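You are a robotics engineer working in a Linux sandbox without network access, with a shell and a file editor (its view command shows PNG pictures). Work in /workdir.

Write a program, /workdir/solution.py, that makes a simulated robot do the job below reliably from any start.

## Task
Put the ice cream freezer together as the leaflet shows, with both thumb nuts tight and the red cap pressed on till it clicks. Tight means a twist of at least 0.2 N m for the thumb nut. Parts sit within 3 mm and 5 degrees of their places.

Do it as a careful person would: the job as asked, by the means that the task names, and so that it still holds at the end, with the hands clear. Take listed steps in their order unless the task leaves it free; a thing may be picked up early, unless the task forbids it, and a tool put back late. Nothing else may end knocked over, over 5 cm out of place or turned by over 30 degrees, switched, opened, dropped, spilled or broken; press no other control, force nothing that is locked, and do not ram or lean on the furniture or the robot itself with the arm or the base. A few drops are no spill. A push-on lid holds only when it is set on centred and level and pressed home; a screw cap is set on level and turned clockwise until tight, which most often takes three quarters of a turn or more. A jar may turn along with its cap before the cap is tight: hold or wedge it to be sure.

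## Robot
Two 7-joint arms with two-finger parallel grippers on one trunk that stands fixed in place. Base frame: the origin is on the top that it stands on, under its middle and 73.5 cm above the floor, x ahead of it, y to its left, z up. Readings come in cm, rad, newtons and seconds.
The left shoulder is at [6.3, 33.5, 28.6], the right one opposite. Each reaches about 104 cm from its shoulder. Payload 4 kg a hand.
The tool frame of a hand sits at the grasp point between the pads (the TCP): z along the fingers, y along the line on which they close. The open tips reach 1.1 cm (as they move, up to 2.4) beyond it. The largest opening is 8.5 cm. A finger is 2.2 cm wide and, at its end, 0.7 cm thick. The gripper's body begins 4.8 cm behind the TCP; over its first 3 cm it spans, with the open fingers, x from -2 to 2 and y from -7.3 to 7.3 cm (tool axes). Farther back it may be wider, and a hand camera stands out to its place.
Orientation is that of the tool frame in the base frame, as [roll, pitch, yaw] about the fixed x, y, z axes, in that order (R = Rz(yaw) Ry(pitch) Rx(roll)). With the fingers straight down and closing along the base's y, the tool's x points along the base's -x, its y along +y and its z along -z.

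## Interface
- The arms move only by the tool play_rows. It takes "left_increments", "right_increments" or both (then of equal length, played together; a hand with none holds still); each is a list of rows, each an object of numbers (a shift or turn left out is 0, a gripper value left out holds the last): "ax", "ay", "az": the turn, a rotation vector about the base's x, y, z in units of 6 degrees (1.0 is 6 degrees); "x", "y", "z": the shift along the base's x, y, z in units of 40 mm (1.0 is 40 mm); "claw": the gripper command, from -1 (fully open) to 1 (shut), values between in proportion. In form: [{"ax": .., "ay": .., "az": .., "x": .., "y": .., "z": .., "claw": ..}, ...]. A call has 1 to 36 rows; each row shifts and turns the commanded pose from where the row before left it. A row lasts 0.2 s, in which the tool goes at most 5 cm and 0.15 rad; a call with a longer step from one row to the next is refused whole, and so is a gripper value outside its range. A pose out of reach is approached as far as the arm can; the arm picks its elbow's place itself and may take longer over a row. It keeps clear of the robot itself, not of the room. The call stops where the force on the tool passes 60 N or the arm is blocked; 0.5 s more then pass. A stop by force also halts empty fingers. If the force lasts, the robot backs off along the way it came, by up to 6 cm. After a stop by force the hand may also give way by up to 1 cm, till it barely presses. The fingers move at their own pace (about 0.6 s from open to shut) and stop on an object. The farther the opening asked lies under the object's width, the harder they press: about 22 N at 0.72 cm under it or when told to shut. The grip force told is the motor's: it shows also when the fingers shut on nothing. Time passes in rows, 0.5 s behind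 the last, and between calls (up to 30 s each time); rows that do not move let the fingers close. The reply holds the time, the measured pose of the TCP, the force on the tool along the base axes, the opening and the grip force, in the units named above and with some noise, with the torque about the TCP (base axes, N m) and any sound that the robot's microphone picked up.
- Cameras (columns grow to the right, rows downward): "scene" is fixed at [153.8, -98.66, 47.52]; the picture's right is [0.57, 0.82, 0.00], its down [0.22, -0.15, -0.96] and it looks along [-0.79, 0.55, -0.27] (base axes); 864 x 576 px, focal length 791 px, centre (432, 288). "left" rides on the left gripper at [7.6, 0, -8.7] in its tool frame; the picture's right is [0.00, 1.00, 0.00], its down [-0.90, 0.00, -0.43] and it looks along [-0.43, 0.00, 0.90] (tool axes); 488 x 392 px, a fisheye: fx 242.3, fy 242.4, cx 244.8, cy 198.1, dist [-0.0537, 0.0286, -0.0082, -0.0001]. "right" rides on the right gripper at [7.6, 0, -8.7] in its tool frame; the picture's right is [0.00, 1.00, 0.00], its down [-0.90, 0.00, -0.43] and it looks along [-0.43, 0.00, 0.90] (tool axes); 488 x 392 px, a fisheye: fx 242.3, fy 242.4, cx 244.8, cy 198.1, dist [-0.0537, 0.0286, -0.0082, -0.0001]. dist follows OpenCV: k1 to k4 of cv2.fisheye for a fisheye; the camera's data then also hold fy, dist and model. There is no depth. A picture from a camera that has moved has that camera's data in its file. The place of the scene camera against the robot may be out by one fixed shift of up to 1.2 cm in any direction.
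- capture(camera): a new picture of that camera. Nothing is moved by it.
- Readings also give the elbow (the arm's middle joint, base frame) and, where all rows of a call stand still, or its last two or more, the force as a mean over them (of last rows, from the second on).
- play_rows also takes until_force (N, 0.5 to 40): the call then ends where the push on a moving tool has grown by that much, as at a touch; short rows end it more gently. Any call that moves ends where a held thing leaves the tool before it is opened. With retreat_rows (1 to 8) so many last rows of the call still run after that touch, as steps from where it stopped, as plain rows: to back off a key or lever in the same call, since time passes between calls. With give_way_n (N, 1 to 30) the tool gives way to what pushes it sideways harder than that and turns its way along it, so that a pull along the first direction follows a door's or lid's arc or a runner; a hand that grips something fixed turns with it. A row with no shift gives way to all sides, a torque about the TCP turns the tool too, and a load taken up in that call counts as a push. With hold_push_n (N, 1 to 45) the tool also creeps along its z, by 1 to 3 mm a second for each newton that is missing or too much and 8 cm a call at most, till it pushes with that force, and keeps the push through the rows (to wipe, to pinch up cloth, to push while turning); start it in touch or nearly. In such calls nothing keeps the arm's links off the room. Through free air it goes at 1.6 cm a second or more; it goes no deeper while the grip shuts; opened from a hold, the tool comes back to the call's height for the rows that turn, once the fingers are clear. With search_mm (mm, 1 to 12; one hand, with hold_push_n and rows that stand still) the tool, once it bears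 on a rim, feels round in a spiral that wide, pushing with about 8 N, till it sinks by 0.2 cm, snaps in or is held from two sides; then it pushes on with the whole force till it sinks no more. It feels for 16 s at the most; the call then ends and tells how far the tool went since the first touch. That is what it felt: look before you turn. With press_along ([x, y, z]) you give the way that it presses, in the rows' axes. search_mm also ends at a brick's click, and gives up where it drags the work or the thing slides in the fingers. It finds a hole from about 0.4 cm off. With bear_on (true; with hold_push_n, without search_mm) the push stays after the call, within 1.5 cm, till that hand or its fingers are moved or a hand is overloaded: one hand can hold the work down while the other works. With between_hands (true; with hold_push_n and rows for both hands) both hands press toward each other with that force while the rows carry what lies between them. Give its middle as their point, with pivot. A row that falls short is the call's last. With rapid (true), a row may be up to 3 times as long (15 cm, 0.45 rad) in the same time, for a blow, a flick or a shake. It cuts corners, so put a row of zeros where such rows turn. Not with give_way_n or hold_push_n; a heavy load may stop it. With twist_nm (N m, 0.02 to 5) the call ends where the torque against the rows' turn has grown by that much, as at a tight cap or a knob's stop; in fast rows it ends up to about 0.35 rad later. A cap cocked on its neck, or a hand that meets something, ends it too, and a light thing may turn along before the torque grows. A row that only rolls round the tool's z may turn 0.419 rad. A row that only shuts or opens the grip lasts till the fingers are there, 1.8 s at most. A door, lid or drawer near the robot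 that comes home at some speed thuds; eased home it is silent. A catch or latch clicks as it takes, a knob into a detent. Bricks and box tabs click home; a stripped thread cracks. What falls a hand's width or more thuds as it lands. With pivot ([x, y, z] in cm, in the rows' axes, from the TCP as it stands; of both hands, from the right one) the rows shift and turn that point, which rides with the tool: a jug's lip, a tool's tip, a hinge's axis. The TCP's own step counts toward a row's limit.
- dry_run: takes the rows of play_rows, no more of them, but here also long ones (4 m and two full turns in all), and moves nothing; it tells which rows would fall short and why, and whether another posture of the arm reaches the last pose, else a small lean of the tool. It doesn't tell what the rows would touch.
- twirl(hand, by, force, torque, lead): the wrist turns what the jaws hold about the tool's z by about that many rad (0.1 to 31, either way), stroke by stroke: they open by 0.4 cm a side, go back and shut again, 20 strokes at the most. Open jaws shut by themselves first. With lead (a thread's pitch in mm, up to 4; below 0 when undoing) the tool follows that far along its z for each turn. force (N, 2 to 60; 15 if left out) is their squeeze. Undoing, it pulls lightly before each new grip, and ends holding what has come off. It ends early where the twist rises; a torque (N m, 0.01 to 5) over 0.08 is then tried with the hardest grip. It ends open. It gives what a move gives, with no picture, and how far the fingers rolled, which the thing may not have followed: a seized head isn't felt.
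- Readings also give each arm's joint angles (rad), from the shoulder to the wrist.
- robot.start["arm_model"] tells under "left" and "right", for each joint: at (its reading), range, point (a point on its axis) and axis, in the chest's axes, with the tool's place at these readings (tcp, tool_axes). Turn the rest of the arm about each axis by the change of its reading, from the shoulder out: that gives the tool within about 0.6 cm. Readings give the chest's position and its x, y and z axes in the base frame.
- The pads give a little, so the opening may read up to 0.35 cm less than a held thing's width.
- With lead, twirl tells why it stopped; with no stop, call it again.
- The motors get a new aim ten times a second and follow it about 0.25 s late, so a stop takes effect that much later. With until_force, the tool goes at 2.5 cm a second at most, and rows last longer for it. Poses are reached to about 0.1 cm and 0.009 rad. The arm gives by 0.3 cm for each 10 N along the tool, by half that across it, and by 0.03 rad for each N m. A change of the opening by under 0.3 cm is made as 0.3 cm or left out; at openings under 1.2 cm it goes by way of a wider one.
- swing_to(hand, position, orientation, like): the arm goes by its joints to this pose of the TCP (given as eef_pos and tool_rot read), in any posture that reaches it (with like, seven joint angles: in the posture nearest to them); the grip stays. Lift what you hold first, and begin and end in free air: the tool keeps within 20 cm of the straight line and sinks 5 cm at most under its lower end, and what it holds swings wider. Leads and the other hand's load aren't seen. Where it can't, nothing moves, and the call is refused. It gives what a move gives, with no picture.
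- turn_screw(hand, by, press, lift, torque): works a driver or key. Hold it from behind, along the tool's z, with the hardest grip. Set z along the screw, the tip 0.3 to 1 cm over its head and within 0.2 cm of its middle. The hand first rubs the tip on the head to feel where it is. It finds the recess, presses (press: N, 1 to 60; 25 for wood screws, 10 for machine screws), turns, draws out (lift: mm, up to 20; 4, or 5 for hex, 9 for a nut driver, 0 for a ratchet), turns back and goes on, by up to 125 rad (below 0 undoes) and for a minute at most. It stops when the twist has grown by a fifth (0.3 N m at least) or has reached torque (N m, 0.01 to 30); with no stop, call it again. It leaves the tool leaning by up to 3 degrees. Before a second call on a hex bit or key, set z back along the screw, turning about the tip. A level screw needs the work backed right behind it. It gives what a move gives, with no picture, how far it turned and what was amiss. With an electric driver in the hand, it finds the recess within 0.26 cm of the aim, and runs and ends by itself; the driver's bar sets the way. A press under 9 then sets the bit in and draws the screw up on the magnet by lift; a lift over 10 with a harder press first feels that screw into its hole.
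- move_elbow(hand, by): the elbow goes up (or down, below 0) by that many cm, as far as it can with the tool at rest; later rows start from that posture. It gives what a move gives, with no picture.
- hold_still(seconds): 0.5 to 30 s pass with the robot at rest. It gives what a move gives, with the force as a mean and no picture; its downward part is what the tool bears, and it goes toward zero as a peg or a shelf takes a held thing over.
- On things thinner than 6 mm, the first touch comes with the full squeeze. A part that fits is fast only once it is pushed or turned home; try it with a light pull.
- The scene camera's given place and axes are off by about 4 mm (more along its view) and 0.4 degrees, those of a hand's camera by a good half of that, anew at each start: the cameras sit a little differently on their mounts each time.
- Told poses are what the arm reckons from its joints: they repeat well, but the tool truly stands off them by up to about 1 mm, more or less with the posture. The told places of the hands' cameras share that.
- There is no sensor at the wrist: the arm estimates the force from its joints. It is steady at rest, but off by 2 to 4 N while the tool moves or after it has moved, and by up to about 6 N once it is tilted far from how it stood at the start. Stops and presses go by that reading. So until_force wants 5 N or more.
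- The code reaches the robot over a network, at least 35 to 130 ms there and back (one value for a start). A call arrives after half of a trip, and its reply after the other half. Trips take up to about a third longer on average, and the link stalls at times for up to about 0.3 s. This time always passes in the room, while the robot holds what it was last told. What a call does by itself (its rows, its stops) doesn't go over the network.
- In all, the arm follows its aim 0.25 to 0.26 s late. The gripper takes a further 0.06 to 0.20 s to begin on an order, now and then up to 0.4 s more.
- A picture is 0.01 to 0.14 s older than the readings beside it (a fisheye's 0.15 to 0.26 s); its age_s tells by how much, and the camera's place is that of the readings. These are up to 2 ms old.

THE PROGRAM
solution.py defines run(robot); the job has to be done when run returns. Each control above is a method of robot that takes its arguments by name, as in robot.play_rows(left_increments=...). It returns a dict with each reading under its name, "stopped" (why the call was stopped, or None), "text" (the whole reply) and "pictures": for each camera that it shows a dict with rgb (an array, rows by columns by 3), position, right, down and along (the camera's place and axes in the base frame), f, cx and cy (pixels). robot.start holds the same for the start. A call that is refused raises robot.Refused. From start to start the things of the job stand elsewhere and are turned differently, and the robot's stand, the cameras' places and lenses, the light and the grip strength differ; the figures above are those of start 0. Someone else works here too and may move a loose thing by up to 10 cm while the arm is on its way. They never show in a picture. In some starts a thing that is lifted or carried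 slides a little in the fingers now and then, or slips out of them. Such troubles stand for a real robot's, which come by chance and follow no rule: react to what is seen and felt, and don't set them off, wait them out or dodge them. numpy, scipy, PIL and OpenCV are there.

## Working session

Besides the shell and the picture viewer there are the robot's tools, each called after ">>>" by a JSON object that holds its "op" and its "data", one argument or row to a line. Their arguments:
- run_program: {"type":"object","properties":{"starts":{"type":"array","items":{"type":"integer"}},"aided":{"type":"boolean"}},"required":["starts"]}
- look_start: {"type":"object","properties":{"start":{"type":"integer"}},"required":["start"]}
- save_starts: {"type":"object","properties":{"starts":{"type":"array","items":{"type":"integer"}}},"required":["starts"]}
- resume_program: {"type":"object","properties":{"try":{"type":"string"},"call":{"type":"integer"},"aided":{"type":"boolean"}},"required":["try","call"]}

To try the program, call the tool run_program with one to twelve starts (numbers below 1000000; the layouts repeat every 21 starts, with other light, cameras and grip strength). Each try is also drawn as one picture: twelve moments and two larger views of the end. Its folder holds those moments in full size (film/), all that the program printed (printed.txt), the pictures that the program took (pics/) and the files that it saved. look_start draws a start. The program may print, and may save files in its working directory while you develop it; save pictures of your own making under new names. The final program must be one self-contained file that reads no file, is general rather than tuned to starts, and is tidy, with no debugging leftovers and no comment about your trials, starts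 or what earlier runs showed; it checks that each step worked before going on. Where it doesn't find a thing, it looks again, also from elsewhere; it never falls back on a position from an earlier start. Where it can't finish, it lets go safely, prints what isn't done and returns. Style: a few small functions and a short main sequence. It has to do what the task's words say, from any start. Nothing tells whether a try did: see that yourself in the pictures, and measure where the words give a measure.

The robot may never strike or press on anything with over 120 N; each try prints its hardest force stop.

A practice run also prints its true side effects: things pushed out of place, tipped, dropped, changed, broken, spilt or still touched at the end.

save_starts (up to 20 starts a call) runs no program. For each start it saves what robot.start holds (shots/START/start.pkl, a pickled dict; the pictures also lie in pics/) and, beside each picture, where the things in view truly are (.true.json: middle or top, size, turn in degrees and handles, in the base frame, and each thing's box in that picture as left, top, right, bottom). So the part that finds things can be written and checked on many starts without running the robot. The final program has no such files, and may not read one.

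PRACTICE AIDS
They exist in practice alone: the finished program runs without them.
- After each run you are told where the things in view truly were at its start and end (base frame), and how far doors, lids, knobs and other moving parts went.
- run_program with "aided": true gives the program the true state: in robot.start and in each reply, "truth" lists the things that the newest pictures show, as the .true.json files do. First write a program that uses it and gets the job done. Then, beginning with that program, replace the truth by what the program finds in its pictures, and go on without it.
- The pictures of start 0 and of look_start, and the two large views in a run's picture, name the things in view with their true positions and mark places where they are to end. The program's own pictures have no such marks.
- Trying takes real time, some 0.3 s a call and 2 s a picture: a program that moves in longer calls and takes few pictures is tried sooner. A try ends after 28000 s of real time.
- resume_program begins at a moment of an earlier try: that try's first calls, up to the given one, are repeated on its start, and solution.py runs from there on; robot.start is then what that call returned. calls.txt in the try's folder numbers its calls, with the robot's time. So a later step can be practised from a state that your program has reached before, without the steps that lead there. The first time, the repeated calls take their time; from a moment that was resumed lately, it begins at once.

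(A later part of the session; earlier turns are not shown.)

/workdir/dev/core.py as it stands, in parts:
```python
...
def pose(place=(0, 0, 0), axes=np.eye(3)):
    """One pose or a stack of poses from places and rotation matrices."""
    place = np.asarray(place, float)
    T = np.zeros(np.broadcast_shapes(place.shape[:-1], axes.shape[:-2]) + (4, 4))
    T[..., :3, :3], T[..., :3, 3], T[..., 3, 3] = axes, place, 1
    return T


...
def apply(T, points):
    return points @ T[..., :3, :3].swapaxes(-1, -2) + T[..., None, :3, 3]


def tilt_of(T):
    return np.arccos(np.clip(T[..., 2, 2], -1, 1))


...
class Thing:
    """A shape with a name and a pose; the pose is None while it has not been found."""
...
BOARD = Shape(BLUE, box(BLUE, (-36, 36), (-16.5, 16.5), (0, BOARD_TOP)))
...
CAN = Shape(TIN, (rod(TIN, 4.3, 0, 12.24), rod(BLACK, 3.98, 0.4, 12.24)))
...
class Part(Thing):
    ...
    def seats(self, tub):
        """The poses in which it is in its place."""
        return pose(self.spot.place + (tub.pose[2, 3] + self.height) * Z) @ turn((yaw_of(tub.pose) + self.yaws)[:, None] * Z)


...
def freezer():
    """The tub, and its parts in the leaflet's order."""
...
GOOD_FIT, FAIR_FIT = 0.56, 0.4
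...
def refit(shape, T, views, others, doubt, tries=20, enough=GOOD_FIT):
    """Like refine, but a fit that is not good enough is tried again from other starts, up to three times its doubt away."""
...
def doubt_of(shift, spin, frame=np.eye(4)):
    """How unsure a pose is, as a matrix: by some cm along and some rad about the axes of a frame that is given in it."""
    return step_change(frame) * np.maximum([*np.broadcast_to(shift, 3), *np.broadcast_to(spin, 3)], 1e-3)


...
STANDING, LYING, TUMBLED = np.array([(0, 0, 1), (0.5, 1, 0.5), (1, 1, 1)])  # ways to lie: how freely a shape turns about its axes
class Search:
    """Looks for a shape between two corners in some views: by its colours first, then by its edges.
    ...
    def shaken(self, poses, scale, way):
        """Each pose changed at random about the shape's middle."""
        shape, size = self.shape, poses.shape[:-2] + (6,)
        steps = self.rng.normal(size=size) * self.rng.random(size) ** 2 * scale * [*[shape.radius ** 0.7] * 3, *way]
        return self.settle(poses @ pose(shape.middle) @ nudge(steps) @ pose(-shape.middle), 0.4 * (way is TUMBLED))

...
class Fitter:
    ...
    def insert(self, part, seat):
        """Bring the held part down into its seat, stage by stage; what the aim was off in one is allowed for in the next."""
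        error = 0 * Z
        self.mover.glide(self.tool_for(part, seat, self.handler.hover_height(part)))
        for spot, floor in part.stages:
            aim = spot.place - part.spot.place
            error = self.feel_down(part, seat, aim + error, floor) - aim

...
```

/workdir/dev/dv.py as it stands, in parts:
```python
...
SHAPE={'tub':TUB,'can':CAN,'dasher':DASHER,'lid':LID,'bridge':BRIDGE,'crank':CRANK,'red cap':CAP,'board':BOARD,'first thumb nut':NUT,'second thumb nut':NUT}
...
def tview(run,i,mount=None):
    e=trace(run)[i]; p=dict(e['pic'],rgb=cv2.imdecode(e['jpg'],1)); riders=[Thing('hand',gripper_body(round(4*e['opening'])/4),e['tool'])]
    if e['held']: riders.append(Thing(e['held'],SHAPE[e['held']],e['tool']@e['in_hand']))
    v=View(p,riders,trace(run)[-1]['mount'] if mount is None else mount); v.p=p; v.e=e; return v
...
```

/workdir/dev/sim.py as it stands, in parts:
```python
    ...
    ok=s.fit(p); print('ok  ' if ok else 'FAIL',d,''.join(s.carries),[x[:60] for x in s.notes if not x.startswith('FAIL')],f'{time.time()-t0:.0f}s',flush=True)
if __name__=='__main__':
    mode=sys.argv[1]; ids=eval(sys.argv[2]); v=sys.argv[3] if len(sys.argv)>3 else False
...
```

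```bash
cd /workdir && cat src/c_vision.py
```

```text
# ---------------------------------------------------------------- pictures

GOOD_FIT, FAIR_FIT = 0.56, 0.4
SHADES = {  # each colour as it runs from deep shade to glare, in RGB
    BLUE: [(35, 52, 75), (70, 100, 135), (91, 129, 168), (111, 154, 190), (160, 195, 225)],
    WOOD: [(70, 48, 28), (134, 96, 58), (165, 126, 78), (195, 158, 102), (222, 200, 165)],
    PINE: [(12, 3, 1), (50, 18, 4), (100, 52, 13), (141, 88, 35), (190, 135, 75)],
    GREEN: [(10, 29, 22), (30, 64, 46), (44, 90, 64), (67, 110, 88), (165, 190, 172)],
    RED: [(48, 7, 11), (92, 16, 18), (144, 26, 24), (175, 50, 48), (210, 125, 125)],
    BRASS: [(150, 90, 10), (95, 55, 5), (37, 29, 6), (78, 57, 9), (125, 94, 20), (200, 168, 55), (255, 230, 95),
            (254, 252, 200), (255, 255, 255)],
    CREAM: [(110, 104, 72), (154, 143, 102), (192, 186, 140), (215, 209, 163), (245, 240, 204), (232, 218, 160),
            (205, 190, 130), (160, 143, 90)],
    STEEL: [(33, 41, 52), (50, 62, 78), (75, 84, 95), (110, 110, 112), (205, 205, 208)],
    TIN: [(3, 3, 3), (20, 21, 22), (26, 39, 54), (48, 66, 90), (71, 98, 130), (100, 118, 138), (170, 175, 182), (252, 252, 255),
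          (160, 157, 152), (97, 97, 100), (92, 79, 69), (42, 50, 62)],
    WHITE: [(85, 85, 85), (120, 120, 120), (152, 152, 150), (185, 186, 185), (235, 235, 233)],
    BROWN: [(26, 10, 7), (52, 23, 12), (89, 44, 23), (123, 68, 45), (165, 118, 98)],
    BLACK: [(2, 2, 2), (8, 8, 7), (16, 17, 16), (30, 31, 29), (60, 60, 57)],
}


@lru_cache(None)
def colour_evidence():
    """For each RGB value (in steps of 8), how much it speaks for each colour against board and table: -1 to 1.

    One more row at the end stands for pixels that tell nothing.
    """
    rgb = 8.0 * np.indices((32, 32, 32)).reshape(3, -1).T + 3.5
    to_tints = np.array([[0.4, 0.4, 0.4], [0.7, 0, -0.7], [0.9, -1.8, 0.9]]).T
    likeness = np.zeros((len(rgb), len(SHADES)))
    for colour, shades in SHADES.items():
        for shade in np.concatenate([np.linspace(a, b, 5) for a, b in zip(shades, shades[1:])]):
            spread = 5 + 0.06 * shade.mean()
            likeness[:, colour] += (1 + (((rgb - shade) @ to_tints / spread) ** 2).sum(1) / 6) ** -4.5 / spread ** 3
    ground = 2 * likeness[:, [BLUE, WOOD]].sum(1, keepdims=True) - 2 * likeness * np.isin(list(SHADES), (BLUE, WOOD)) + 2e-5
    return np.vstack([(likeness - ground) / (likeness + ground), np.zeros(len(SHADES))]).astype(np.float32)


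def camera_pose(picture):
    axes = np.column_stack([picture["right"], picture["down"], picture["along"]])
    return pose(picture["position"], Rotation.from_matrix(axes).as_matrix())


class View:
    """One picture of the hand's fisheye camera. Its riders are the hand and what that held, as they stood."""

    def __init__(self, picture, riders, mount):
        self.told, self.riders, self.mount = camera_pose(picture), riders, mount
        self.focal, self.centre = np.array([picture["f"], picture["fy"]]), np.array([picture["cx"], picture["cy"]])
        self.lens = np.append(picture["dist"][::-1], 1)
        self.image = cv2.GaussianBlur(picture["rgb"].astype(np.float32), (0, 0), 0.7)

    @property
    def camera(self):
        return self.told @ self.mount

    @property
    def eye(self):
        return self.camera[:3, 3]

    def from_hand(self):
        """The same view in the tool frame."""
        view, hand = copy(self), self.riders[0]
        view.told, view.riders = inverse(hand.pose) @ self.told, [Thing(hand.name, hand.shape, pose())]
        return view

    def pixels(self, local):
        aside = np.maximum(np.hypot(local[..., 0], local[..., 1]), 1e-9)
        angle = np.minimum(np.arctan2(aside, local[..., 2]), 1.4)
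        return local[..., :2] * (angle * np.polyval(self.lens, angle ** 2) / aside)[..., None] * self.focal + self.centre

    def project(self, points, T=np.eye(4)):
        """The pixels of points that are given in the frame T."""
        return self.pixels(apply(inverse(self.camera) @ T, points))

    def shows(self, pixels):
        inside = (pixels > 4).all(-1) & (pixels < np.array(self.image.shape[1::-1]) - 5).all(-1)
        return inside & (np.linalg.norm((pixels - self.centre) / self.focal, axis=-1) < 1)

    def silhouette(self, things):
        mask = np.zeros(self.image.shape[:2], np.uint8)
        for thing in things:
            for hull, _ in thing.shape.solids:
                ends = hull.edges()[:, :2]
                pixels = self.project(np.linspace(ends[:, 0], ends[:, 1], 5).reshape(-1, 3), thing.pose)
                if self.shows(pixels).any():
                    cv2.fillConvexPoly(mask, cv2.convexHull(np.int32(pixels.round())), 1)
        return cv2.dilate(mask, None) > 0

    def colour_codes(self, known):
        """Each pixel's row in colour_evidence, with the hand, the known things and the leaflet's paper blanked out."""
        codes = self.image.astype(int) // 8 @ [1024, 32, 1]
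        paper = self.silhouette([Thing("leaflet", LEAFLET_SIDE, pose())]) & (colour_evidence()[codes, WHITE] > -0.5)
        unseen = ~self.shows(np.dstack(np.indices(codes.shape)[::-1])) | self.silhouette([*self.riders, *known])
        return np.where(paper | unseen, -1, codes)

    def nearest_edges(self, pixels, across, reach):
        """How far across from some pixels the picture has its edge, and how clear that is (0 to 1)."""
        steps, along = np.arange(-reach - 1, reach + 1.01, 0.5), across[:, ::-1] * [1, -1]
        strips = [(pixels + side * along)[:, None] + steps[:, None] * across[:, None] for side in (-1, 0, 1)]
        profile = np.mean([cv2.remap(self.image, strip.astype(np.float32), None, cv2.INTER_CUBIC) for strip in strips], 0)
        slope = np.linalg.norm(profile[:, 2:] - profile[:, :-2], axis=2)
        before, here, after, steps = slope[:, :-2], slope[:, 1:-1], slope[:, 2:], steps[2:-2]
        merit = ((here >= before) & (here > after)) * np.sqrt(here) * np.exp(-(steps / reach) ** 2)
        best = np.arange(len(pixels)), merit.argmax(1)
        offsets = steps[best[1]] + 0.25 * (before - after)[best] / np.minimum((before - 2 * here + after)[best], -1e-6)
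        return np.where(merit[best] > 0, offsets, reach), np.clip((here[best] - 3) / 12, 0, 1) * (merit[best] > 0)


def outline(shape, T, view, others):
    """Which edge points of a shape a view shows, and how much each counts: the contour most."""
    eye = apply(inverse(T), view.eye[None])[0]
    left, right = (shape.faces * unit(eye - shape.edge)).sum(2)
    chosen = np.flatnonzero((left * right < 0) | (shape.sharp & (np.minimum(left, right) > 0.15)))
    chosen = chosen[view.shows(view.project(shape.edge[chosen], T))]
    points = shape.edge[chosen] + 0.04 * unit(shape.faces[:, chosen].sum(0))
    hidden = shape.hides(points, eye)
    for other in (*view.riders, *others):
        hidden |= other.hides(apply(T, points), view.eye)
    chosen = chosen[~hidden]
    return chosen, np.where((left * right)[chosen] < 0, 1, 0.3)


def edge_misfit(shape, T, view, chosen, reach):
    """The picture's edges against the shape's: offsets in pixels, clearness, and their change with a nudge of T."""
    points = shape.edge[chosen]
    pixels = view.project(points, T)
    slopes = np.stack([view.project(points + 0.01 * axis, T) - pixels for axis in np.eye(3)], 1) / 0.01
    across = unit(np.einsum("nk,nkd->nd", shape.tangent[chosen], slopes))[:, ::-1] * [1, -1]
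    by_shift = np.einsum("nkd,nd->nk", slopes, across)
    return *view.nearest_edges(pixels, across, reach), np.hstack([by_shift, np.cross(points, by_shift)])


def refine(shape, T, views, others, doubt, reaches=(4, 3, 2, 1.5, 1.5), calibrate=False):
    """Fit a pose to the edges in some views, staying within its doubt.

    Returns the pose and the share of its outline that lies on edges. With calibrate, the camera's mount is fitted too.
    """
    doubts = block_diag(doubt, doubt_of((0.25, 0.25, 0.5), 0.004) * (1 if calibrate else 1e-4))
    stiffness = inverse(doubts @ doubts.T)
    start, share = T, 0.0
    for count, reach in enumerate(reaches):
        if count % 2 == 0:
            outlines = [outline(shape, T, view, others) for view in views]
        gone = np.append(step_of(inverse(start) @ T), step_of(views[0].mount) * calibrate)
        matrix, pull, matched, total = stiffness.copy(), -stiffness @ gone, 0.0, 20.0
        for view, (chosen, counts) in zip(views, outlines):
            if len(chosen):
                offsets, clearness, slopes = edge_misfit(shape, T, view, chosen, reach)
                slopes = np.hstack([slopes, -slopes @ step_change(inverse(T) @ view.camera)])
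                weights = 2 * counts * clearness / (1 + (3 * offsets / reach) ** 2) ** 2
                matrix, pull = matrix + slopes.T * weights @ slopes, pull + slopes.T * weights @ offsets
                matched, total = matched + counts * clearness @ np.exp(-offsets ** 2), total + counts.sum()
        step, share = np.linalg.solve(matrix, pull), matched / total
        T = T @ nudge(step[:6])
        if calibrate:
            views[0].mount[:] = views[0].mount @ nudge(step[6:])
    return T, share


def refit(shape, T, views, others, doubt, tries=20, enough=GOOD_FIT):
    """Like refine, but a fit that is not good enough is tried again from other starts, up to three times its doubt away."""
    best = refine(shape, T, views, others, doubt)
    for step in np.random.default_rng(0).uniform(-1, 1, (tries, 6)) * np.linspace(1.5, 3, tries)[:, None]:
        if best[1] < enough:
            best = max(best, refine(shape, T @ nudge(doubt @ step), views, others, doubt, (8, 6, 4, 3, 2, 1.5, 1.5)),
                       key=lambda fit: fit[1] - 0.002 * np.sum(np.linalg.solve(doubt, step_of(inverse(T) @ fit[0])) ** 2))
    return best


def doubt_of(shift, spin, frame=np.eye(4)):
    """How unsure a pose is, as a matrix: by some cm along and some rad about the axes of a frame that is given in it."""
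    return step_change(frame) * np.maximum([*np.broadcast_to(shift, 3), *np.broadcast_to(spin, 3)], 1e-3)


# ---------------------------------------------------------------- finding a shape in pictures

STANDING, LYING, TUMBLED = np.array([(0, 0, 1), (0.5, 1, 0.5), (1, 1, 1)])  # ways to lie: how freely a shape turns about its axes


class Search:
    """Looks for a shape between two corners in some views: by its colours first, then by its edges.

    Between corners that are above the table, it may lie in or on the known things.
    """

    def __init__(self, shape, low, high, views, known, board):
        self.shape, self.low, self.high = shape, np.array(low, float), np.array(high, float)
        self.views, self.known, self.board, self.aloft = views, known, board, self.low[2] > 0
        self.codes = [view.colour_codes([thing for thing in known if thing.shape is shape or not self.aloft]) for view in views]
        self.rng = np.random.default_rng(len(views))

    def evidence(self, points, poses, colours):
        """For each view, how well its pixels agree with the colours of points, and how near these are."""
        for view, codes in zip(self.views, self.codes):
            local = apply(inverse(view.camera) @ poses, points)
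            column, row = np.moveaxis((view.pixels(local) + 0.5).astype(int), -1, 0)
            found = codes[row.clip(0, len(codes) - 1), column.clip(0, codes.shape[1] - 1)]
            yield colour_evidence()[found, colours], 900 / np.einsum("...k,...k", local, local).clip(100)

    def votes(self, points):
        """How many views show the shape's main colour at points, less those that do not."""
        return sum(agreement for agreement, _ in self.evidence(points, pose(), self.shape.main_colour))

    def coverage(self, poses, count=SAMPLES):
        """How much of the pictures the shape at each pose covers: with the right colours less the wrong, and in all."""
        shape, right, whole = self.shape, 0, 1e-6
        centres = apply(poses, shape.middle[None])[:, 0]
        for view, (agreement, nearness) in zip(self.views, self.evidence(shape.skin[:count], poses, shape.colour[:count])):
            side = (np.einsum("nk,nkd->nd", view.eye - centres, poses[:, :3, :3]) @ SIDES.T).argmax(1)
            sizes = nearness * shape.seen[side, :count]
            right = right + (sizes * np.maximum(agreement, 0.4 * agreement)).mean(1)
            whole = whole + (sizes * (agreement != 0)).mean(1)
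        return right - np.linalg.norm(centres - centres.clip(self.low, self.high), axis=1), whole

    def settle(self, poses, aloft):
        """The poses, set down on the board or the table; a share of them may stay aloft."""
        corners = apply(poses, self.shape.corners[::1 + len(self.shape.corners) // 70])
        lift = (ground_height(self.board, corners) - corners[..., 2]).max(-1)
        return pose(np.where(self.rng.random(lift.shape) < aloft + self.aloft, lift.clip(0), lift)[..., None] * Z) @ poses

    def seeds(self, way):
        """Poses strewn over the places that show the shape's main colour."""
        shape, rng, count = self.shape, self.rng, 3000 if way is TUMBLED else 1500
        points = rng.uniform(self.low, self.high, (int(np.clip(30 * np.prod(self.high - self.low) / shape.area, 1e4, 1e5)), 3))
        odds = self.votes(points).clip(0.03, 3) ** 4
        spots = rng.choice(points, count, p=odds / odds.sum())
        turns = turn(rng.uniform(0, 7, (count, 1)) * Z) @ turn(np.pi / 2 * (way is LYING) * X)
        if way is TUMBLED:
            turns = pose(axes=Rotation.random(count, rng).as_matrix())
        poses = pose(spots) @ turns @ pose(-rng.choice(shape.skin[shape.colour == shape.main_colour], count))
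        return self.settle(poses, 0.3 * (way is TUMBLED))

    def shaken(self, poses, scale, way):
        """Each pose changed at random about the shape's middle."""
        shape, size = self.shape, poses.shape[:-2] + (6,)
        steps = self.rng.normal(size=size) * self.rng.random(size) ** 2 * scale * [*[shape.radius ** 0.7] * 3, *way]
        return self.settle(poses @ pose(shape.middle) @ nudge(steps) @ pose(-shape.middle), 0.4 * (way is TUMBLED))

    def improve(self, poses, scale, way):
        """For each pose, the best of some random changes to it, and its merit."""
        changed = self.shaken(np.repeat(poses[:, None], 24, 1), scale, way)
        changed[:, 0] = poses
        merits = self.coverage(changed.reshape(-1, 4, 4))[0].reshape(-1, 24)
        return changed[np.arange(len(poses)), merits.argmax(1)], merits.max(1)

    def candidates(self, way):
        """Some unlike poses in one way to lie that agree well with the colours."""
        poses, count = self.seeds(way), 6 if way is TUMBLED else 4
        merits = self.coverage(poses, SAMPLES // 3)[0]
        for keep, scale in zip((60, 60, 40, 30, 24, 24, 24, 20, 20, 20), np.geomspace(0.9, 0.12, 10)):
            poses, merits = self.improve(poses[np.argsort(-merits)[:keep]], scale, way)
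        poses = poses[np.argsort(-merits)[:3 * count]]
        return poses[spread_out(apply(poses, self.shape.radius * np.array([0 * Z, Z])).reshape(-1, 6), count)[:count]]

    def fit(self, T, loose):
        """A pose fitted to the edges, after its quality (0 to 1), which also weighs its colours and whether there is room for it."""
        radius = self.shape.radius
        doubt = doubt_of(0.3 * radius ** 0.5 * np.array([1, 1, loose]), 0.3 * np.array([loose, loose, 1]))
        T, share = refine(self.shape, T, self.views, self.known, doubt, np.geomspace(3.5 + 0.6 * min(radius, 20), 1.5, 6))
        right, whole = self.coverage(T[None])
        skin = apply(T, self.shape.skin[:SAMPLES])
        gaps = [thing.shape.distance(apply(inverse(thing.pose), skin)) for thing in (self.board, *self.known)]
        sunk = np.mean(np.min([skin[:, 2], *gaps], 0) < -0.3)
        return share * np.clip(0.5 + right[0] / whole[0], 0, 1) * max(1 - 2 * sunk, 0) * (1 - 0.02 * tilt_of(T)), T

    def best(self, loose, patience):
        """The likeliest pose after its quality; a poor one is shaken and fitted again. What is loose may lie any way up."""
        shape, ways = self.shape, (STANDING, LYING, TUMBLED) if loose else (STANDING,)
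        fits = [self.fit(T, loose) for way in ways for T in self.candidates(way)]
        flip = pose(shape.middle) @ turn(np.pi * X) @ pose(-shape.middle)
        fits += [self.fit(T @ flip, loose) for _, T in fits if loose]
        for _ in range(patience):
            fits.sort(key=lambda fit: -fit[0])
            if fits[0][0] < GOOD_FIT:
                fits.append(self.fit(self.shaken(fits[int(4 * self.rng.random() ** 2)][1], 3 / shape.radius ** 0.85, ways[-1]), loose))
        best = max(fits, key=lambda fit: fit[0])
        return max(best, self.fit(best[1] @ flip, loose), key=lambda fit: fit[0]) if loose else best


def find_board(views, known):
    """The pose of the board, from its blue as seen from above, and how well it fits."""
    grid = np.dstack(np.meshgrid(*(np.arange(low, high, 0.5) for low, high in TABLE.T[:2]), BOARD_TOP))
    blue = cv2.morphologyEx(np.uint8(Search(BOARD, *TABLE, views, known, None).votes(grid) > 0.5), cv2.MORPH_OPEN, np.ones((5, 5)))
    centre, size, angle = cv2.minAreaRect(np.float32(grid[blue > 0, :2]))
    T = pose([*centre, 0]) @ turn(np.radians(angle + 90 * (size[0] < size[1])) * Z)
    return refine(BOARD, T, views, known, doubt_of(X + Y, 0.1 * Z), np.geomspace(14, 2, 8))


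def within_rim(board, points):
    """How far points lie within the board's rim, as seen from above."""
    return (BOARD.corners.max(0) - np.abs(apply(inverse(board.pose), points)))[..., :2].min(-1)


def ground_height(board, points):
    """The height of the board or the bare table under points."""
    return 0 * points[..., 2] if board.pose is None else BOARD_TOP * (within_rim(board, points) > 0)
```

```bash
cd /workdir && cat dev/dv.py; cat dev/tracer.py; cat tools/ed.py; ls runs/068_start112; cat tools/w1.py | head -120
```

```text
from core import *
from collect import from_truth
import pickle,glob,time
np.set_printoptions(precision=2,suppress=True,linewidth=170)
def load(s):
    D=pickle.load(open(f'/workdir/data/{s}.pkl','rb')); mount=pose(); V=[]
    for p in D['shots']:
        v=View(p,[Thing('hand',gripper_body(round(4*p['opening'])/4),p['tool'])],mount); v.p=p; v.tag=p['tag']; V.append(v)
    return V,D['truth'],mount
def draw(v,pairs,centre,half,out=300,others=()):
    c=v.project(np.asarray(centre,float)[None])[0]; sc=out/(2*half)
    M=np.array([[sc,0,out/2-sc*c[0]],[0,sc,out/2-sc*c[1]]])
    im=cv2.warpAffine(v.p['rgb'],M,(out,out),flags=cv2.INTER_CUBIC)
    for sh,T in pairs:
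        i,w=outline(sh,T,v,others)
        for (x,y),s in zip(v.project(sh.edge[i],T)*sc+M[:,2],w):
            if abs(x)<5000 and abs(y)<5000: cv2.circle(im,(int(round(x)),int(round(y))),1 if sc>7 else 0,(255,0,255) if s==1 else (0,255,255),-1)
    return im
def fitpic(v,sh,T,out=240,others=(),text=''):
    c=apply(T,sh.middle[None])[0]; im=draw(v,[(sh,T)],c,1.25*sh.radius*242/np.linalg.norm(c-v.eye)+3,out,others)
    cv2.putText(im,text,(3,12),0,0.4,(255,255,0),1); return im
def sheet(ims,cols,path='/workdir/tmp/a.png'):
    ims=list(ims)
    while len(ims)%cols: ims.append(np.zeros_like(ims[0]))
    cv2.imwrite(path,np.vstack([np.hstack(ims[i:i+cols]) for i in range(0,len(ims),cols)])[...,::-1])
STARTS=sorted(int(f.split('/')[-1][:-4]) for f in glob.glob('/workdir/data/*.pkl'))
NAMES={'tub':'pine','can':'cream can','dasher':'dasher','lid':'can lid','bridge':'top bridge','crank':'freezer crank','red cap':'crank cap','board':'blue'}
SHAPE={'tub':TUB,'can':CAN,'dasher':DASHER,'lid':LID,'bridge':BRIDGE,'crank':CRANK,'red cap':CAP,'board':BOARD,'first thumb nut':NUT,'second thumb nut':NUT}
_T={}
def trace(run):
    if run not in _T: _T[run]=pickle.load(open(f'/workdir/runs/{run}/trace.pkl','rb'))
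    return _T[run]
def tview(run,i,mount=None):
    e=trace(run)[i]; p=dict(e['pic'],rgb=cv2.imdecode(e['jpg'],1)); riders=[Thing('hand',gripper_body(round(4*e['opening'])/4),e['tool'])]
    if e['held']: riders.append(Thing(e['held'],SHAPE[e['held']],e['tool']@e['in_hand']))
    v=View(p,riders,trace(run)[-1]['mount'] if mount is None else mount); v.p=p; v.e=e; return v
def true_of(e,name,near):
    ts=[t for t in e['truth'] if t['name'].startswith(NAMES.get(name,'thumb'))]
    return min(ts,key=lambda t:np.linalg.norm(np.subtract(near,t['centre']))) if ts else None
"""Wraps core with logging (log.txt) and picture keeping (trace.pkl)."""
import core,time,pickle,traceback,functools,os
from core import *
np.set_printoptions(precision=2,suppress=True,linewidth=200)
NAMES={'tub':'pine','can':'cream can','dasher':'dasher','lid':'can lid','bridge':'top bridge','crank':'freezer crank','red cap':'crank cap'}
S=dict(truth=[],t0=time.time(),arm=None,n=0,depth=0,pics=[],fits=[],last=None)
def log(*a):
    t=S['arm'].reply['time_s'] if S['arm'] else 0
    print(f"[{t:6.1f} {time.time()-S['t0']:4.0f} #{S['n']}]",' '*S['depth'],*a,file=open('log.txt','a'))
def versus(thing,T=None):
    T=thing.pose if T is None else T
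    if T is None: return 'none'
    c=T[:3]@np.append(thing.shape.middle,1); key=NAMES.get(thing.name,'thumb')
    ts=[t for t in S['truth'] if t['name'].startswith(key) and 'centre' in t]
    s=f"{thing.name} {c} tilt {np.degrees(tilt_of(T)):.1f} yaw {np.degrees(yaw_of(T)):.1f}"
    if ts:
        t=min(ts,key=lambda t:np.linalg.norm(c-t['centre'])); s+=f" | err {c-t['centre']} true tilt {t['tilt']} yaw {t['yaw']}"
    return s
def wrap(cls,name,after=None,enter=False):
    f=getattr(cls,name)
    @functools.wraps(f)
    def g(self,*a,**k):
        if enter: log('>',name,*[x.name for x in a if isinstance(x,Thing)]); S['depth']+=1
        try: r=f(self,*a,**k)
        except Trouble as e:
            if enter: log('! ',name,e)
            raise
        finally:
            if enter: S['depth']-=1
        if after:
            s=after(self,r,*a,**k)
            if s: log(name,s)
        return r
    setattr(cls,name,g)
class Robot:
    def __init__(s,r): s._r=r; s.start=r.start; s.Refused=r.Refused
    def __getattr__(s,n):
        f=getattr(s._r,n)
        def g(**k):
            try: r=f(**k)
            except s.Refused as e: log('   ~ REFUSED',n,e,S['arm'].read('joint angles'),np.round(k.get('like',0),2),np.round(k.get('position',0),1)); raise
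            S['n']+=1
            if n=='capture': S['truth']=r.get('truth',[]); S['last']=r['pictures'][k['camera']]
            else:
                extra=[l for l in r['text'].splitlines() if l.startswith(('heard','fingers rolled','strokes'))]
                st=r['stopped'] or ''
                if extra or st and 'as much as was asked' not in st: log('   ~',n,extra,st[:110])
            return r
        return g
def on_snap(self,v):
    m=self.mover; S['pics'].append(dict(pic={k:x for k,x in S['last'].items() if k!='rgb'},jpg=cv2.imencode('.png',S['last']['rgb'])[1],tool=v.riders[0].pose,opening=self.arm.opening,mount=self.mount.copy(),truth=S['truth'],
        held=m.held and m.held.name,in_hand=m.in_hand,n=S['n'],things={t.name:t.pose for t in m.things+[m.board]})); v.index=len(S['pics'])-1
_refine=core.refine
def refine2(*a,**k):
    r=_refine(*a,**k); S['fits'].append(r[1]); return r
core.refine=refine2
_refit=core.refit; S['refits']=[]
def refit2(*a,**k):
    r=_refit(*a,**k); S['refits'].append(r[1]); return r
core.refit=refit2
def shares():
    f=S['fits'][:]; S['fits'].clear(); return f"fit {max(f):.2f}/{len(f)}" if f else ''
def install():
    wrap(Scout,'snap',on_snap)
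    wrap(Scout,'survey',lambda s,r: f"mount {step_of(s.mount)*[1,1,1,57,57,57]}\n"+'\n'.join('      '+versus(t) for t in s.mover.things),True)
    wrap(Scout,'search',lambda s,r,t,views,*a,**k: f"q {r[0]:.2f} {shares()} p{views[0].index}-{views[-1].index} "+versus(t,r[1]))
    wrap(Scout,'locate',None,True)
    wrap(Scout,'track',lambda s,r,t,views,*a,**k: f"{r} {shares()} p{views[-1].index} "+versus(t))
    wrap(Scout,'sees_tub',lambda s,r,views,*a: S['fits'] and f"{r} {shares()} p{views[-1].index} "+versus(s.tub))
    def load(s,r,views,**k):
        f=S['refits'][-4:]; S['fits'].clear(); h=s.mover.in_hand
        return f"fits {np.array(f)} p{views[-1].index} in hand {h[:3,3]} z {np.degrees(h[:2,2])} "+versus(s.mover.held,views[-1].riders[0].pose@h)
    wrap(Scout,'gauge_load',load)
    wrap(Handler,'choose_grasp',lambda s,r,p,*a: f"{r} cost {p.costs[r[0]]:.1f} lean {np.degrees(lean_of(p.grasps[r[0]])):.0f} tool tilt {np.degrees(lean_of(p.pose@p.grasps[r[0]])):.0f} q {s.arm.posture(p.pose@p.grasps[r[0]]).round(1)}")
    wrap(Handler,'pick',lambda s,r,*a: f"opening {s.arm.opening}",True); wrap(Handler,'set_down',None,True)
    def low(s,r,*goals):
        goal=goals[-1]; x=f"short {(s.arm.tool-goal)[:3,3]} F {s.arm.read('contact_force')}"
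        return x+(f" part at {(s.arm.tool@s.mover.in_hand)[:3,3]}" if s.mover.held else '')
    wrap(Handler,'lower',low)
    for n in ('sight','insert','fit','tighten','press_home'): wrap(Fitter,n,None,True)
    wrap(Handler,'get_clear',None,True); wrap(Mover,'follow',lambda s,r,legs: s.held and f"{['swing' if l.ndim==1 else l[:3,3].round(0).tolist() for l in legs]}")
    wrap(Fitter,'check_seated',lambda s,r,p,*a: f"{r} off seat {p.pose[:3,3]-p.seats(s.tub)[0,:3,3]} off tub {p.pose[:2,3]-s.tub.pose[:2,3]}")
    def glid(s,r,goal):
        q=s.arm.read('joint angles'); S['drift']=q[2]
        return abs(q[2])>0.6 and f"DRIFT {q} model {s.arm.posture(s.arm.tool)}"
    wrap(Mover,'glide',glid)
    wrap(Arm,'raise_elbow',lambda s,r: abs(s.read('joint angles')[2])>0.3 and f"LEFT {S['drift']:.2f} -> {s.read('joint angles')}")
    wrap(Fitter,'stroke',lambda s,r: S.setdefault('tw',[]).append(r))
    def wrung(s,r,nut):
        t=S.pop('tw'); S['fits'].clear(); return ' '.join(f'{100*x:.0f}' for x in t)
    wrap(Fitter,'wring',wrung)
    init=Fitter.__init__
    def init2(self,robot): init(self,robot); S['arm']=self.arm; S['fitter']=self
    Fitter.__init__=init2
def run(robot,main=None):
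    install()
    try: (main or core.run)(Robot(robot))
    except Exception: print(traceback.format_exc()[-700:]); log(traceback.format_exc())
    pickle.dump(S['pics'],open('trace.pkl','wb')); log('end')
a,b,c,d,e,f,g,h=['/workdir/src/'+n for n in ('a_geometry.py','b_parts.py','c_vision.py','d_arm.py','e_cell.py','f_scout.py','g_hand.py','h_job.py')]
def sub(path,old,new,count=1):
    s=open(path).read()
    assert old in s,(path,old[:70])
    open(path,'w').write(s.replace(old,new,count))
def between(path,start,end,new):
    s=open(path).read(); i=s.index(start); j=s.index(end,i) if end else len(s)
    open(path,'w').write(s[:i]+new+s[j:])
calls.txt
film
film.png
log.txt
pics
printed.txt
solution.py
trace.pkl
import sys; sys.path.insert(0,'/workdir/tools')
from ed import *
between(a,'    def near(self, point, radius):','    @cached_property','''    def piece(self, kept):
        """The same shape with only some of its edge points."""
        piece = copy(self)
        piece.edge, piece.tangent, piece.faces, piece.sharp = self.edge[kept], self.tangent[kept], self.faces[:, kept], self.sharp[kept]
        return piece

''')
sub(b,"    Within its slack over the seat there is nothing left that it could catch on.\n","    One that is sunk in the can shows only from that height up, and has nothing to catch on over that much of its way.\n")
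sub(b,"guide=None, slack=0.35):","guide=None, sunk=0.0):")
sub(b,"        self.spot, self.height, self.yaws, self.slack = spot, height, yaws, slack\n",
"        self.spot, self.height, self.yaws, self.sunk = spot, height, yaws, sunk\n        self.showing = shape.piece(shape.edge[:, 2] > sunk - 0.01)\n")
sub(b,"        self.thing, self.point, self.edges = thing, np.array([*point, 1]), thing.shape.near(point, radius)\n",
"        self.thing, self.point = thing, np.array([*point, 1])\n        self.edges = thing.shape.piece(np.linalg.norm(thing.shape.edge - point, axis=1) < radius)\n")
sub(b,"MAKESHIFT, asides=walls), slack=3)","MAKESHIFT, asides=walls))")
sub(b,"MAKESHIFT), slack=7)","MAKESHIFT), sunk=7.5)")
sub(c,"""        return max(fits, key=lambda fit: fit[0])
""","""        best = max(fits, key=lambda fit: fit[0])
        return max(best, self.fit(best[1] @ flip, loose), key=lambda fit: fit[0]) if loose else best
""")
sub(f,"""            found = max(found, on_tub.best(loose, patience), key=lambda fit: fit[0] - 0.1 * (fit is not found))
        return found
""","""            found = max(found, on_tub.best(loose, patience), key=lambda fit: fit[0] - 0.1 * (fit is not found))
        if loose and found[0] < FAIR_FIT and thing.sunk:  # down in the can its colours hardly show, so the edges must tell
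            in_can, fit = refit(thing.showing, thing.seats(self.tub)[0], views, known, doubt_of(0.15 * (X + Y), 0.5 * Z), tries=40)
            found = (fit, in_can) if fit > FAIR_FIT else found
        return found
""")
sub(h,"ATTEMPTS, PECKS, PRESS_N = 20, 45, (15, 22, 30, 35)\n","PARKING = (40, 24, 46)\nATTEMPTS, PECKS, PRESS_N = 20, 45, (15, 22, 30, 35)\n")
between(h,'    def park_spare_arm(self):','    def tool_for','''    def park_spare_arm(self):
        """Take the left hand up and away from the board; by its joints, if it does not get there in a straight line."""
        arm = self.spare_arm
        arm.move(pose(PARKING, DOWN[:3, :3]))
        if not np.allclose(arm.read("eef_pos"), PARKING, atol=3):
            arm.call("swing_to", hand=arm.side, position=list(PARKING), orientation=[np.pi, 0, np.pi])
        if not np.allclose(arm.read("eef_pos"), PARKING, atol=3):
            raise Failure("the left hand could not be taken out of the way")

''')
sub(h,"""        centre, caught_at, tries, height = offset, np.inf, 0, self.height_of(part)
""","""        centre, caught_at, tries, height = offset, np.inf, 0, self.height_of(part)
        low_enough = floor + max(part.sunk, 0.35)
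""")
sub(h,"> floor + part.slack:","> low_enough:")
sub(h,"< floor + part.slack:","< low_enough:")
between(h,'    def lies_in_seat(self, part):','    def check_seated','''    def lies_in_seat(self, part):
        """Whether a part is down at its seat's height, with its foot and its top over the seat, and is not askew."""
        error = self.seat_error(part)
        ends = apply(nudge(error), np.outer((0, 2 * part.shape.middle[2]), Z))
        askew = np.linalg.norm(error[3:5]) > 0.12 or len(part.yaws) == 2 and abs(error[5]) > 0.08
        return self.is_threaded(part) or np.hypot(*ends.T[:2]).max() < 0.7 and abs(error[2]) < 0.3 and not askew

''')
sub(h,"""            if self.scout.track(part, views, doubt_of(0.15, (0.01, 0.01, 0.03)), least=0.35) and self.lies_in_seat(part):
""","""            seen = self.scout.track(part, views, doubt_of(0.15, (0.01, 0.01, 0.03)), part.showing)
            if seen and self.lies_in_seat(part):
""")
```

View /workdir/runs/068_start112/film.png

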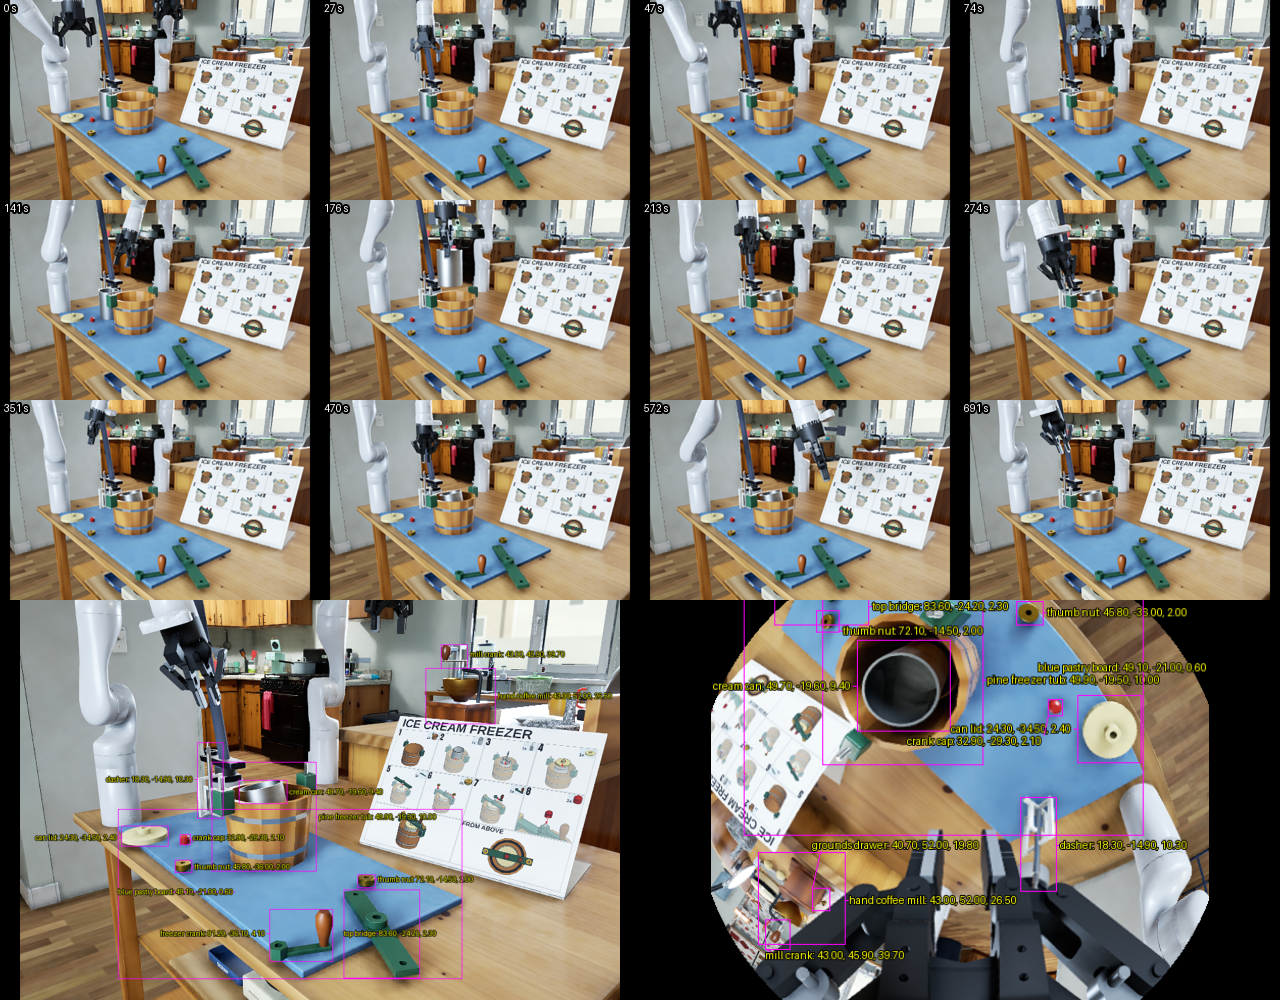

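```bash
cd /workdir && cat > tmp/lean.py <<'EOF'
import sys; sys.path.insert(0,'/workdir/dev')
from dv import *
run='068_start112'
for idx in ([23,24,25],[26,27,28],range(29,37),[37,38,39],[40,41,42],[43,44,45],range(46,54),[54,55,56],[57,58,59],range(60,68),[68,69,70],[71,72,73]):
    V=[tview(run,i) for i in idx]; e=V[0].e
    tub,parts=freezer(); tub.pose=e['things']['tub']
    known=[tub]+[Thing(n,SHAPE[n],T) for n,T in e['things'].items() if n not in('tub','can','board') and T is not None]
    can=parts[0]; seat=can.seats(tub)[0]; out=[]
    for name,doubt,tries in (('a',doubt_of(0.3,(0.1,0.1,0),pose(6*Z)),40),('b',doubt_of((0.6,0.6,0.4),(0.08,0.08,0),pose(12*Z)),40),('c',doubt_of((0.7,0.7,0.3),(0.08,0.08,0.5),pose(12*Z)),60)):
        t=time.time(); T,fit=refit(CAN,seat,V,known,doubt,tries=tries); c=apply(T,CAN.middle[None])[0]
        out.append(f"{name} {fit:.2f} {c-[49.7,-19.6,9.4]} {np.degrees(tilt_of(T)):.0f} {time.time()-t:.1f}s")
    print(idx[0],' | '.join(out))
EOF
python tmp/lean.py
```

```text
23 a 0.36 [ 0.07  0.2  -0.32] 11 3.1s | b 0.25 [-0.47 -0.19 -0.13] 3 3.0s | c 0.30 [ 0.11  0.2  -0.11] 10 4.8s
26 a 0.59 [0.12 0.14 0.14] 13 0.3s | b 0.25 [-0.43 -0.08 -0.18] 3 2.6s | c 0.42 [ 0.06  0.16 -0.  ] 11 3.8s
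29 a 0.39 [ 0.12  0.2  -0.24] 11 4.6s | b 0.30 [-0.43 -0.09 -0.14] 4 4.8s | c 0.35 [ 0.23  0.11 -0.14] 10 7.1s
37 a 0.44 [ 0.14  0.21 -0.45] 11 3.2s | b 0.41 [ 0.18  0.2  -0.25] 10 3.3s | c 0.44 [ 0.18  0.19 -0.26] 10 4.7s
40 a 0.42 [ 0.12  0.16 -0.15] 12 3.3s | b 0.34 [ 0.26  0.22 -0.09] 10 3.1s | c 0.39 [ 0.27  0.29 -0.14] 12 4.6s
43 a 0.41 [ 0.09  0.23 -0.23] 11 3.1s | b 0.26 [-0.37 -0.09 -0.14] 4 2.9s | c 0.36 [ 0.11  0.21 -0.03] 10 4.4s
46 a 0.51 [ 0.22  0.26 -0.18] 11 5.0s | b 0.44 [ 0.28  0.25 -0.14] 10 4.8s | c 0.47 [-1.84 -1.17 -0.49] 8 7.3s
54 a 0.54 [ 0.2   0.25 -0.25] 12 1.8s | b 0.37 [ 0.24  0.66 -0.39] 8 1.9s | c 0.52 [ 0.06  0.3  -0.32] 9 2.7s
57 a 0.36 [ 0.13  0.19 -0.29] 11 3.1s | b 0.22 [-0.83 -0.02 -0.45] 4 3.3s | c 0.34 [ 0.13  0.23 -0.25] 11 4.7s
60 a 0.39 [-0.11  0.42  0.21] 10 5.4s | b 0.34 [ 0.22  0.2  -0.06] 10 5.7s | c 0.39 [-0.23  0.01 -0.61] 8 8.3s
68 a 0.46 [ 0.09  0.23 -0.47] 10 3.2s | b 0.41 [ 0.24  0.3  -0.17] 11 3.2s | c 0.43 [ 0.17  0.26 -0.29] 10 4.5s
71 a 0.47 [ 0.13  0.23 -0.32] 12 3.1s | b 0.33 [-0.68  0.15 -0.79] 4 3.0s | c 0.46 [ 0.14  0.23 -0.26] 11 4.3s
```

```bash
cd /workdir && cat > tmp/lean.py <<'EOF'
import sys; sys.path.insert(0,'/workdir/dev')
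from dv import *
from multiprocessing import Pool
run='068_start112'
def one(idx):
    V=[tview(run,i) for i in idx]; e=V[0].e
    tub,parts=freezer(); tub.pose=e['things']['tub']; board=Thing('board',BOARD,e['things']['board'])
    known=[tub]+[Thing(n,SHAPE[n],T) for n,T in e['things'].items() if n not in('tub','can','board') and T is not None]
    can=parts[0]; seat=can.seats(tub)[0]; out=[]
    def rep(name,T,fit):
        c=apply(T,CAN.middle[None])[0]; out.append(f"{name} {fit:.2f} {c-[49.7,-19.6,9.4]} {np.degrees(tilt_of(T)):.0f}")
    da=doubt_of(0.3,(0.1,0.1,0),pose(6*Z)); db=doubt_of((0.3,0.3,0.6),(0.1,0.1,0),pose(6*Z))
    T,fit=refit(CAN,seat,V,known,da,tries=40); rep('a2',*refit(CAN,T,V,known,da,tries=40))
    rep('b',*refit(CAN,seat,V,known,db,tries=60))
    S=Search(CAN,tub.centre-(11,11,8),tub.centre+11,V,known,board)
    q,T2=S.fit(T,True); rep('a+fit',T2,q)
    fits=[S.fit(seat,True)]; rep('fit',*fits[0][::-1])
    for _ in range(60):
        fits.sort(key=lambda fit: -fit[0])
        if fits[0][0]<GOOD_FIT: fits.append(S.fit(S.shaken(fits[int(min(4,len(fits))*S.rng.random()**2)][1],3/CAN.radius**0.85,TUMBLED),True))
    rep('shake',*max(fits,key=lambda f:f[0])[::-1])
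    return f"{idx[0]} "+' | '.join(out)
if __name__=='__main__':
    with Pool(4) as p:
        for l in p.imap(one,([23,24,25],[26,27,28],range(29,37),[37,38,39],[40,41,42],[43,44,45],range(46,54),[54,55,56],[57,58,59],range(60,68),[68,69,70],[71,72,73])): print(l)
EOF
nproc; OMP_NUM_THREADS=1 OPENBLAS_NUM_THREADS=1 python tmp/lean.py
```

```text
2
23 a2 0.62 [-0.01  0.15  0.06] 12 | b 0.56 [0.   0.17 0.07] 12 | a+fit 0.36 [ 0.05  0.2  -0.18] 12 | fit 0.25 [-0.05  0.1  -0.33] 2 | shake 0.38 [0.   0.16 0.1 ] 14
26 a2 0.60 [0.12 0.15 0.15] 13 | b 0.60 [0.12 0.15 0.15] 13 | a+fit 0.48 [0.12 0.15 0.14] 13 | fit 0.12 [-0.04  0.22 -0.56] 0 | shake 0.32 [0.06 0.2  0.06] 12
29 a2 0.60 [0.01 0.17 0.15] 12 | b 0.61 [-0.    0.19  0.16] 12 | a+fit 0.41 [ 0.11  0.23 -0.26] 11 | fit 0.17 [ 0.    0.09 -0.31] 2 | shake 0.54 [0.03 0.16 0.18] 12
37 a2 0.61 [-0.06  0.12  0.14] 12 | b 0.50 [-0.01  0.14  0.15] 11 | a+fit 0.44 [ 0.14  0.21 -0.47] 11 | fit 0.22 [-0.1   0.11 -0.44] 4 | shake 0.57 [-0.05  0.12  0.15] 12
40 a2 0.58 [-0.01  0.12  0.15] 12 | b 0.57 [0.01 0.13 0.15] 12 | a+fit 0.55 [0.08 0.2  0.13] 13 | fit 0.26 [ 0.02  0.15 -0.34] 5 | shake 0.58 [0.   0.14 0.16] 12
43 a2 0.62 [0.02 0.17 0.09] 12 | b 0.62 [0.02 0.18 0.1 ] 12 | a+fit 0.41 [ 0.1   0.24 -0.17] 12 | fit 0.20 [ 0.05  0.14 -0.44] 1 | shake 0.56 [0.02 0.17 0.09] 12
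46 a2 0.68 [0.1  0.18 0.22] 12 | b 0.67 [0.1  0.18 0.23] 12 | a+fit 0.51 [ 0.22  0.26 -0.19] 11 | fit 0.27 [ 0.5   0.45 -0.69] 6 | shake 0.57 [0.1  0.19 0.28] 12
54 a2 0.61 [ 0.03 -0.11 -0.1 ] 11 | b 0.50 [ 0.02  0.55 -0.46] 11 | a+fit 0.54 [ 0.13  0.27 -0.27] 11 | fit 0.21 [-0.19  0.01 -0.29] 2 | shake 0.58 [-0.39  0.2  -0.25] 9
57 a2 0.54 [0.03 0.15 0.1 ] 12 | b 0.30 [0.05 0.17 0.06] 10 | a+fit 0.38 [ 0.13  0.17 -0.3 ] 12 | fit 0.12 [-0.09  0.12 -0.48] 1 | shake 0.33 [ 0.1   0.2  -0.24] 12
60 a2 0.56 [-0.    0.15  0.14] 13 | b 0.56 [ 0.15 -0.36  0.39] 13 | a+fit 0.43 [-0.19  0.5   0.39] 11 | fit 0.20 [-0.09  0.11 -0.58] 1 | shake 0.37 [-0.9  -0.08  0.54] 5
68 a2 0.64 [-0.04  0.14  0.19] 12 | b 0.57 [-0.04  0.13  0.16] 11 | a+fit 0.46 [ 0.09  0.23 -0.49] 10 | fit 0.26 [-0.28  0.01 -0.49] 2 | shake 0.65 [-0.    0.15  0.2 ] 12
71 a2 0.62 [0.01 0.15 0.15] 12 | b 0.62 [0.01 0.15 0.15] 12 | a+fit 0.58 [0.07 0.17 0.09] 13 | fit 0.23 [ 0.03  0.18 -0.4 ] 5 | shake 0.62 [0.02 0.15 0.14] 12
```

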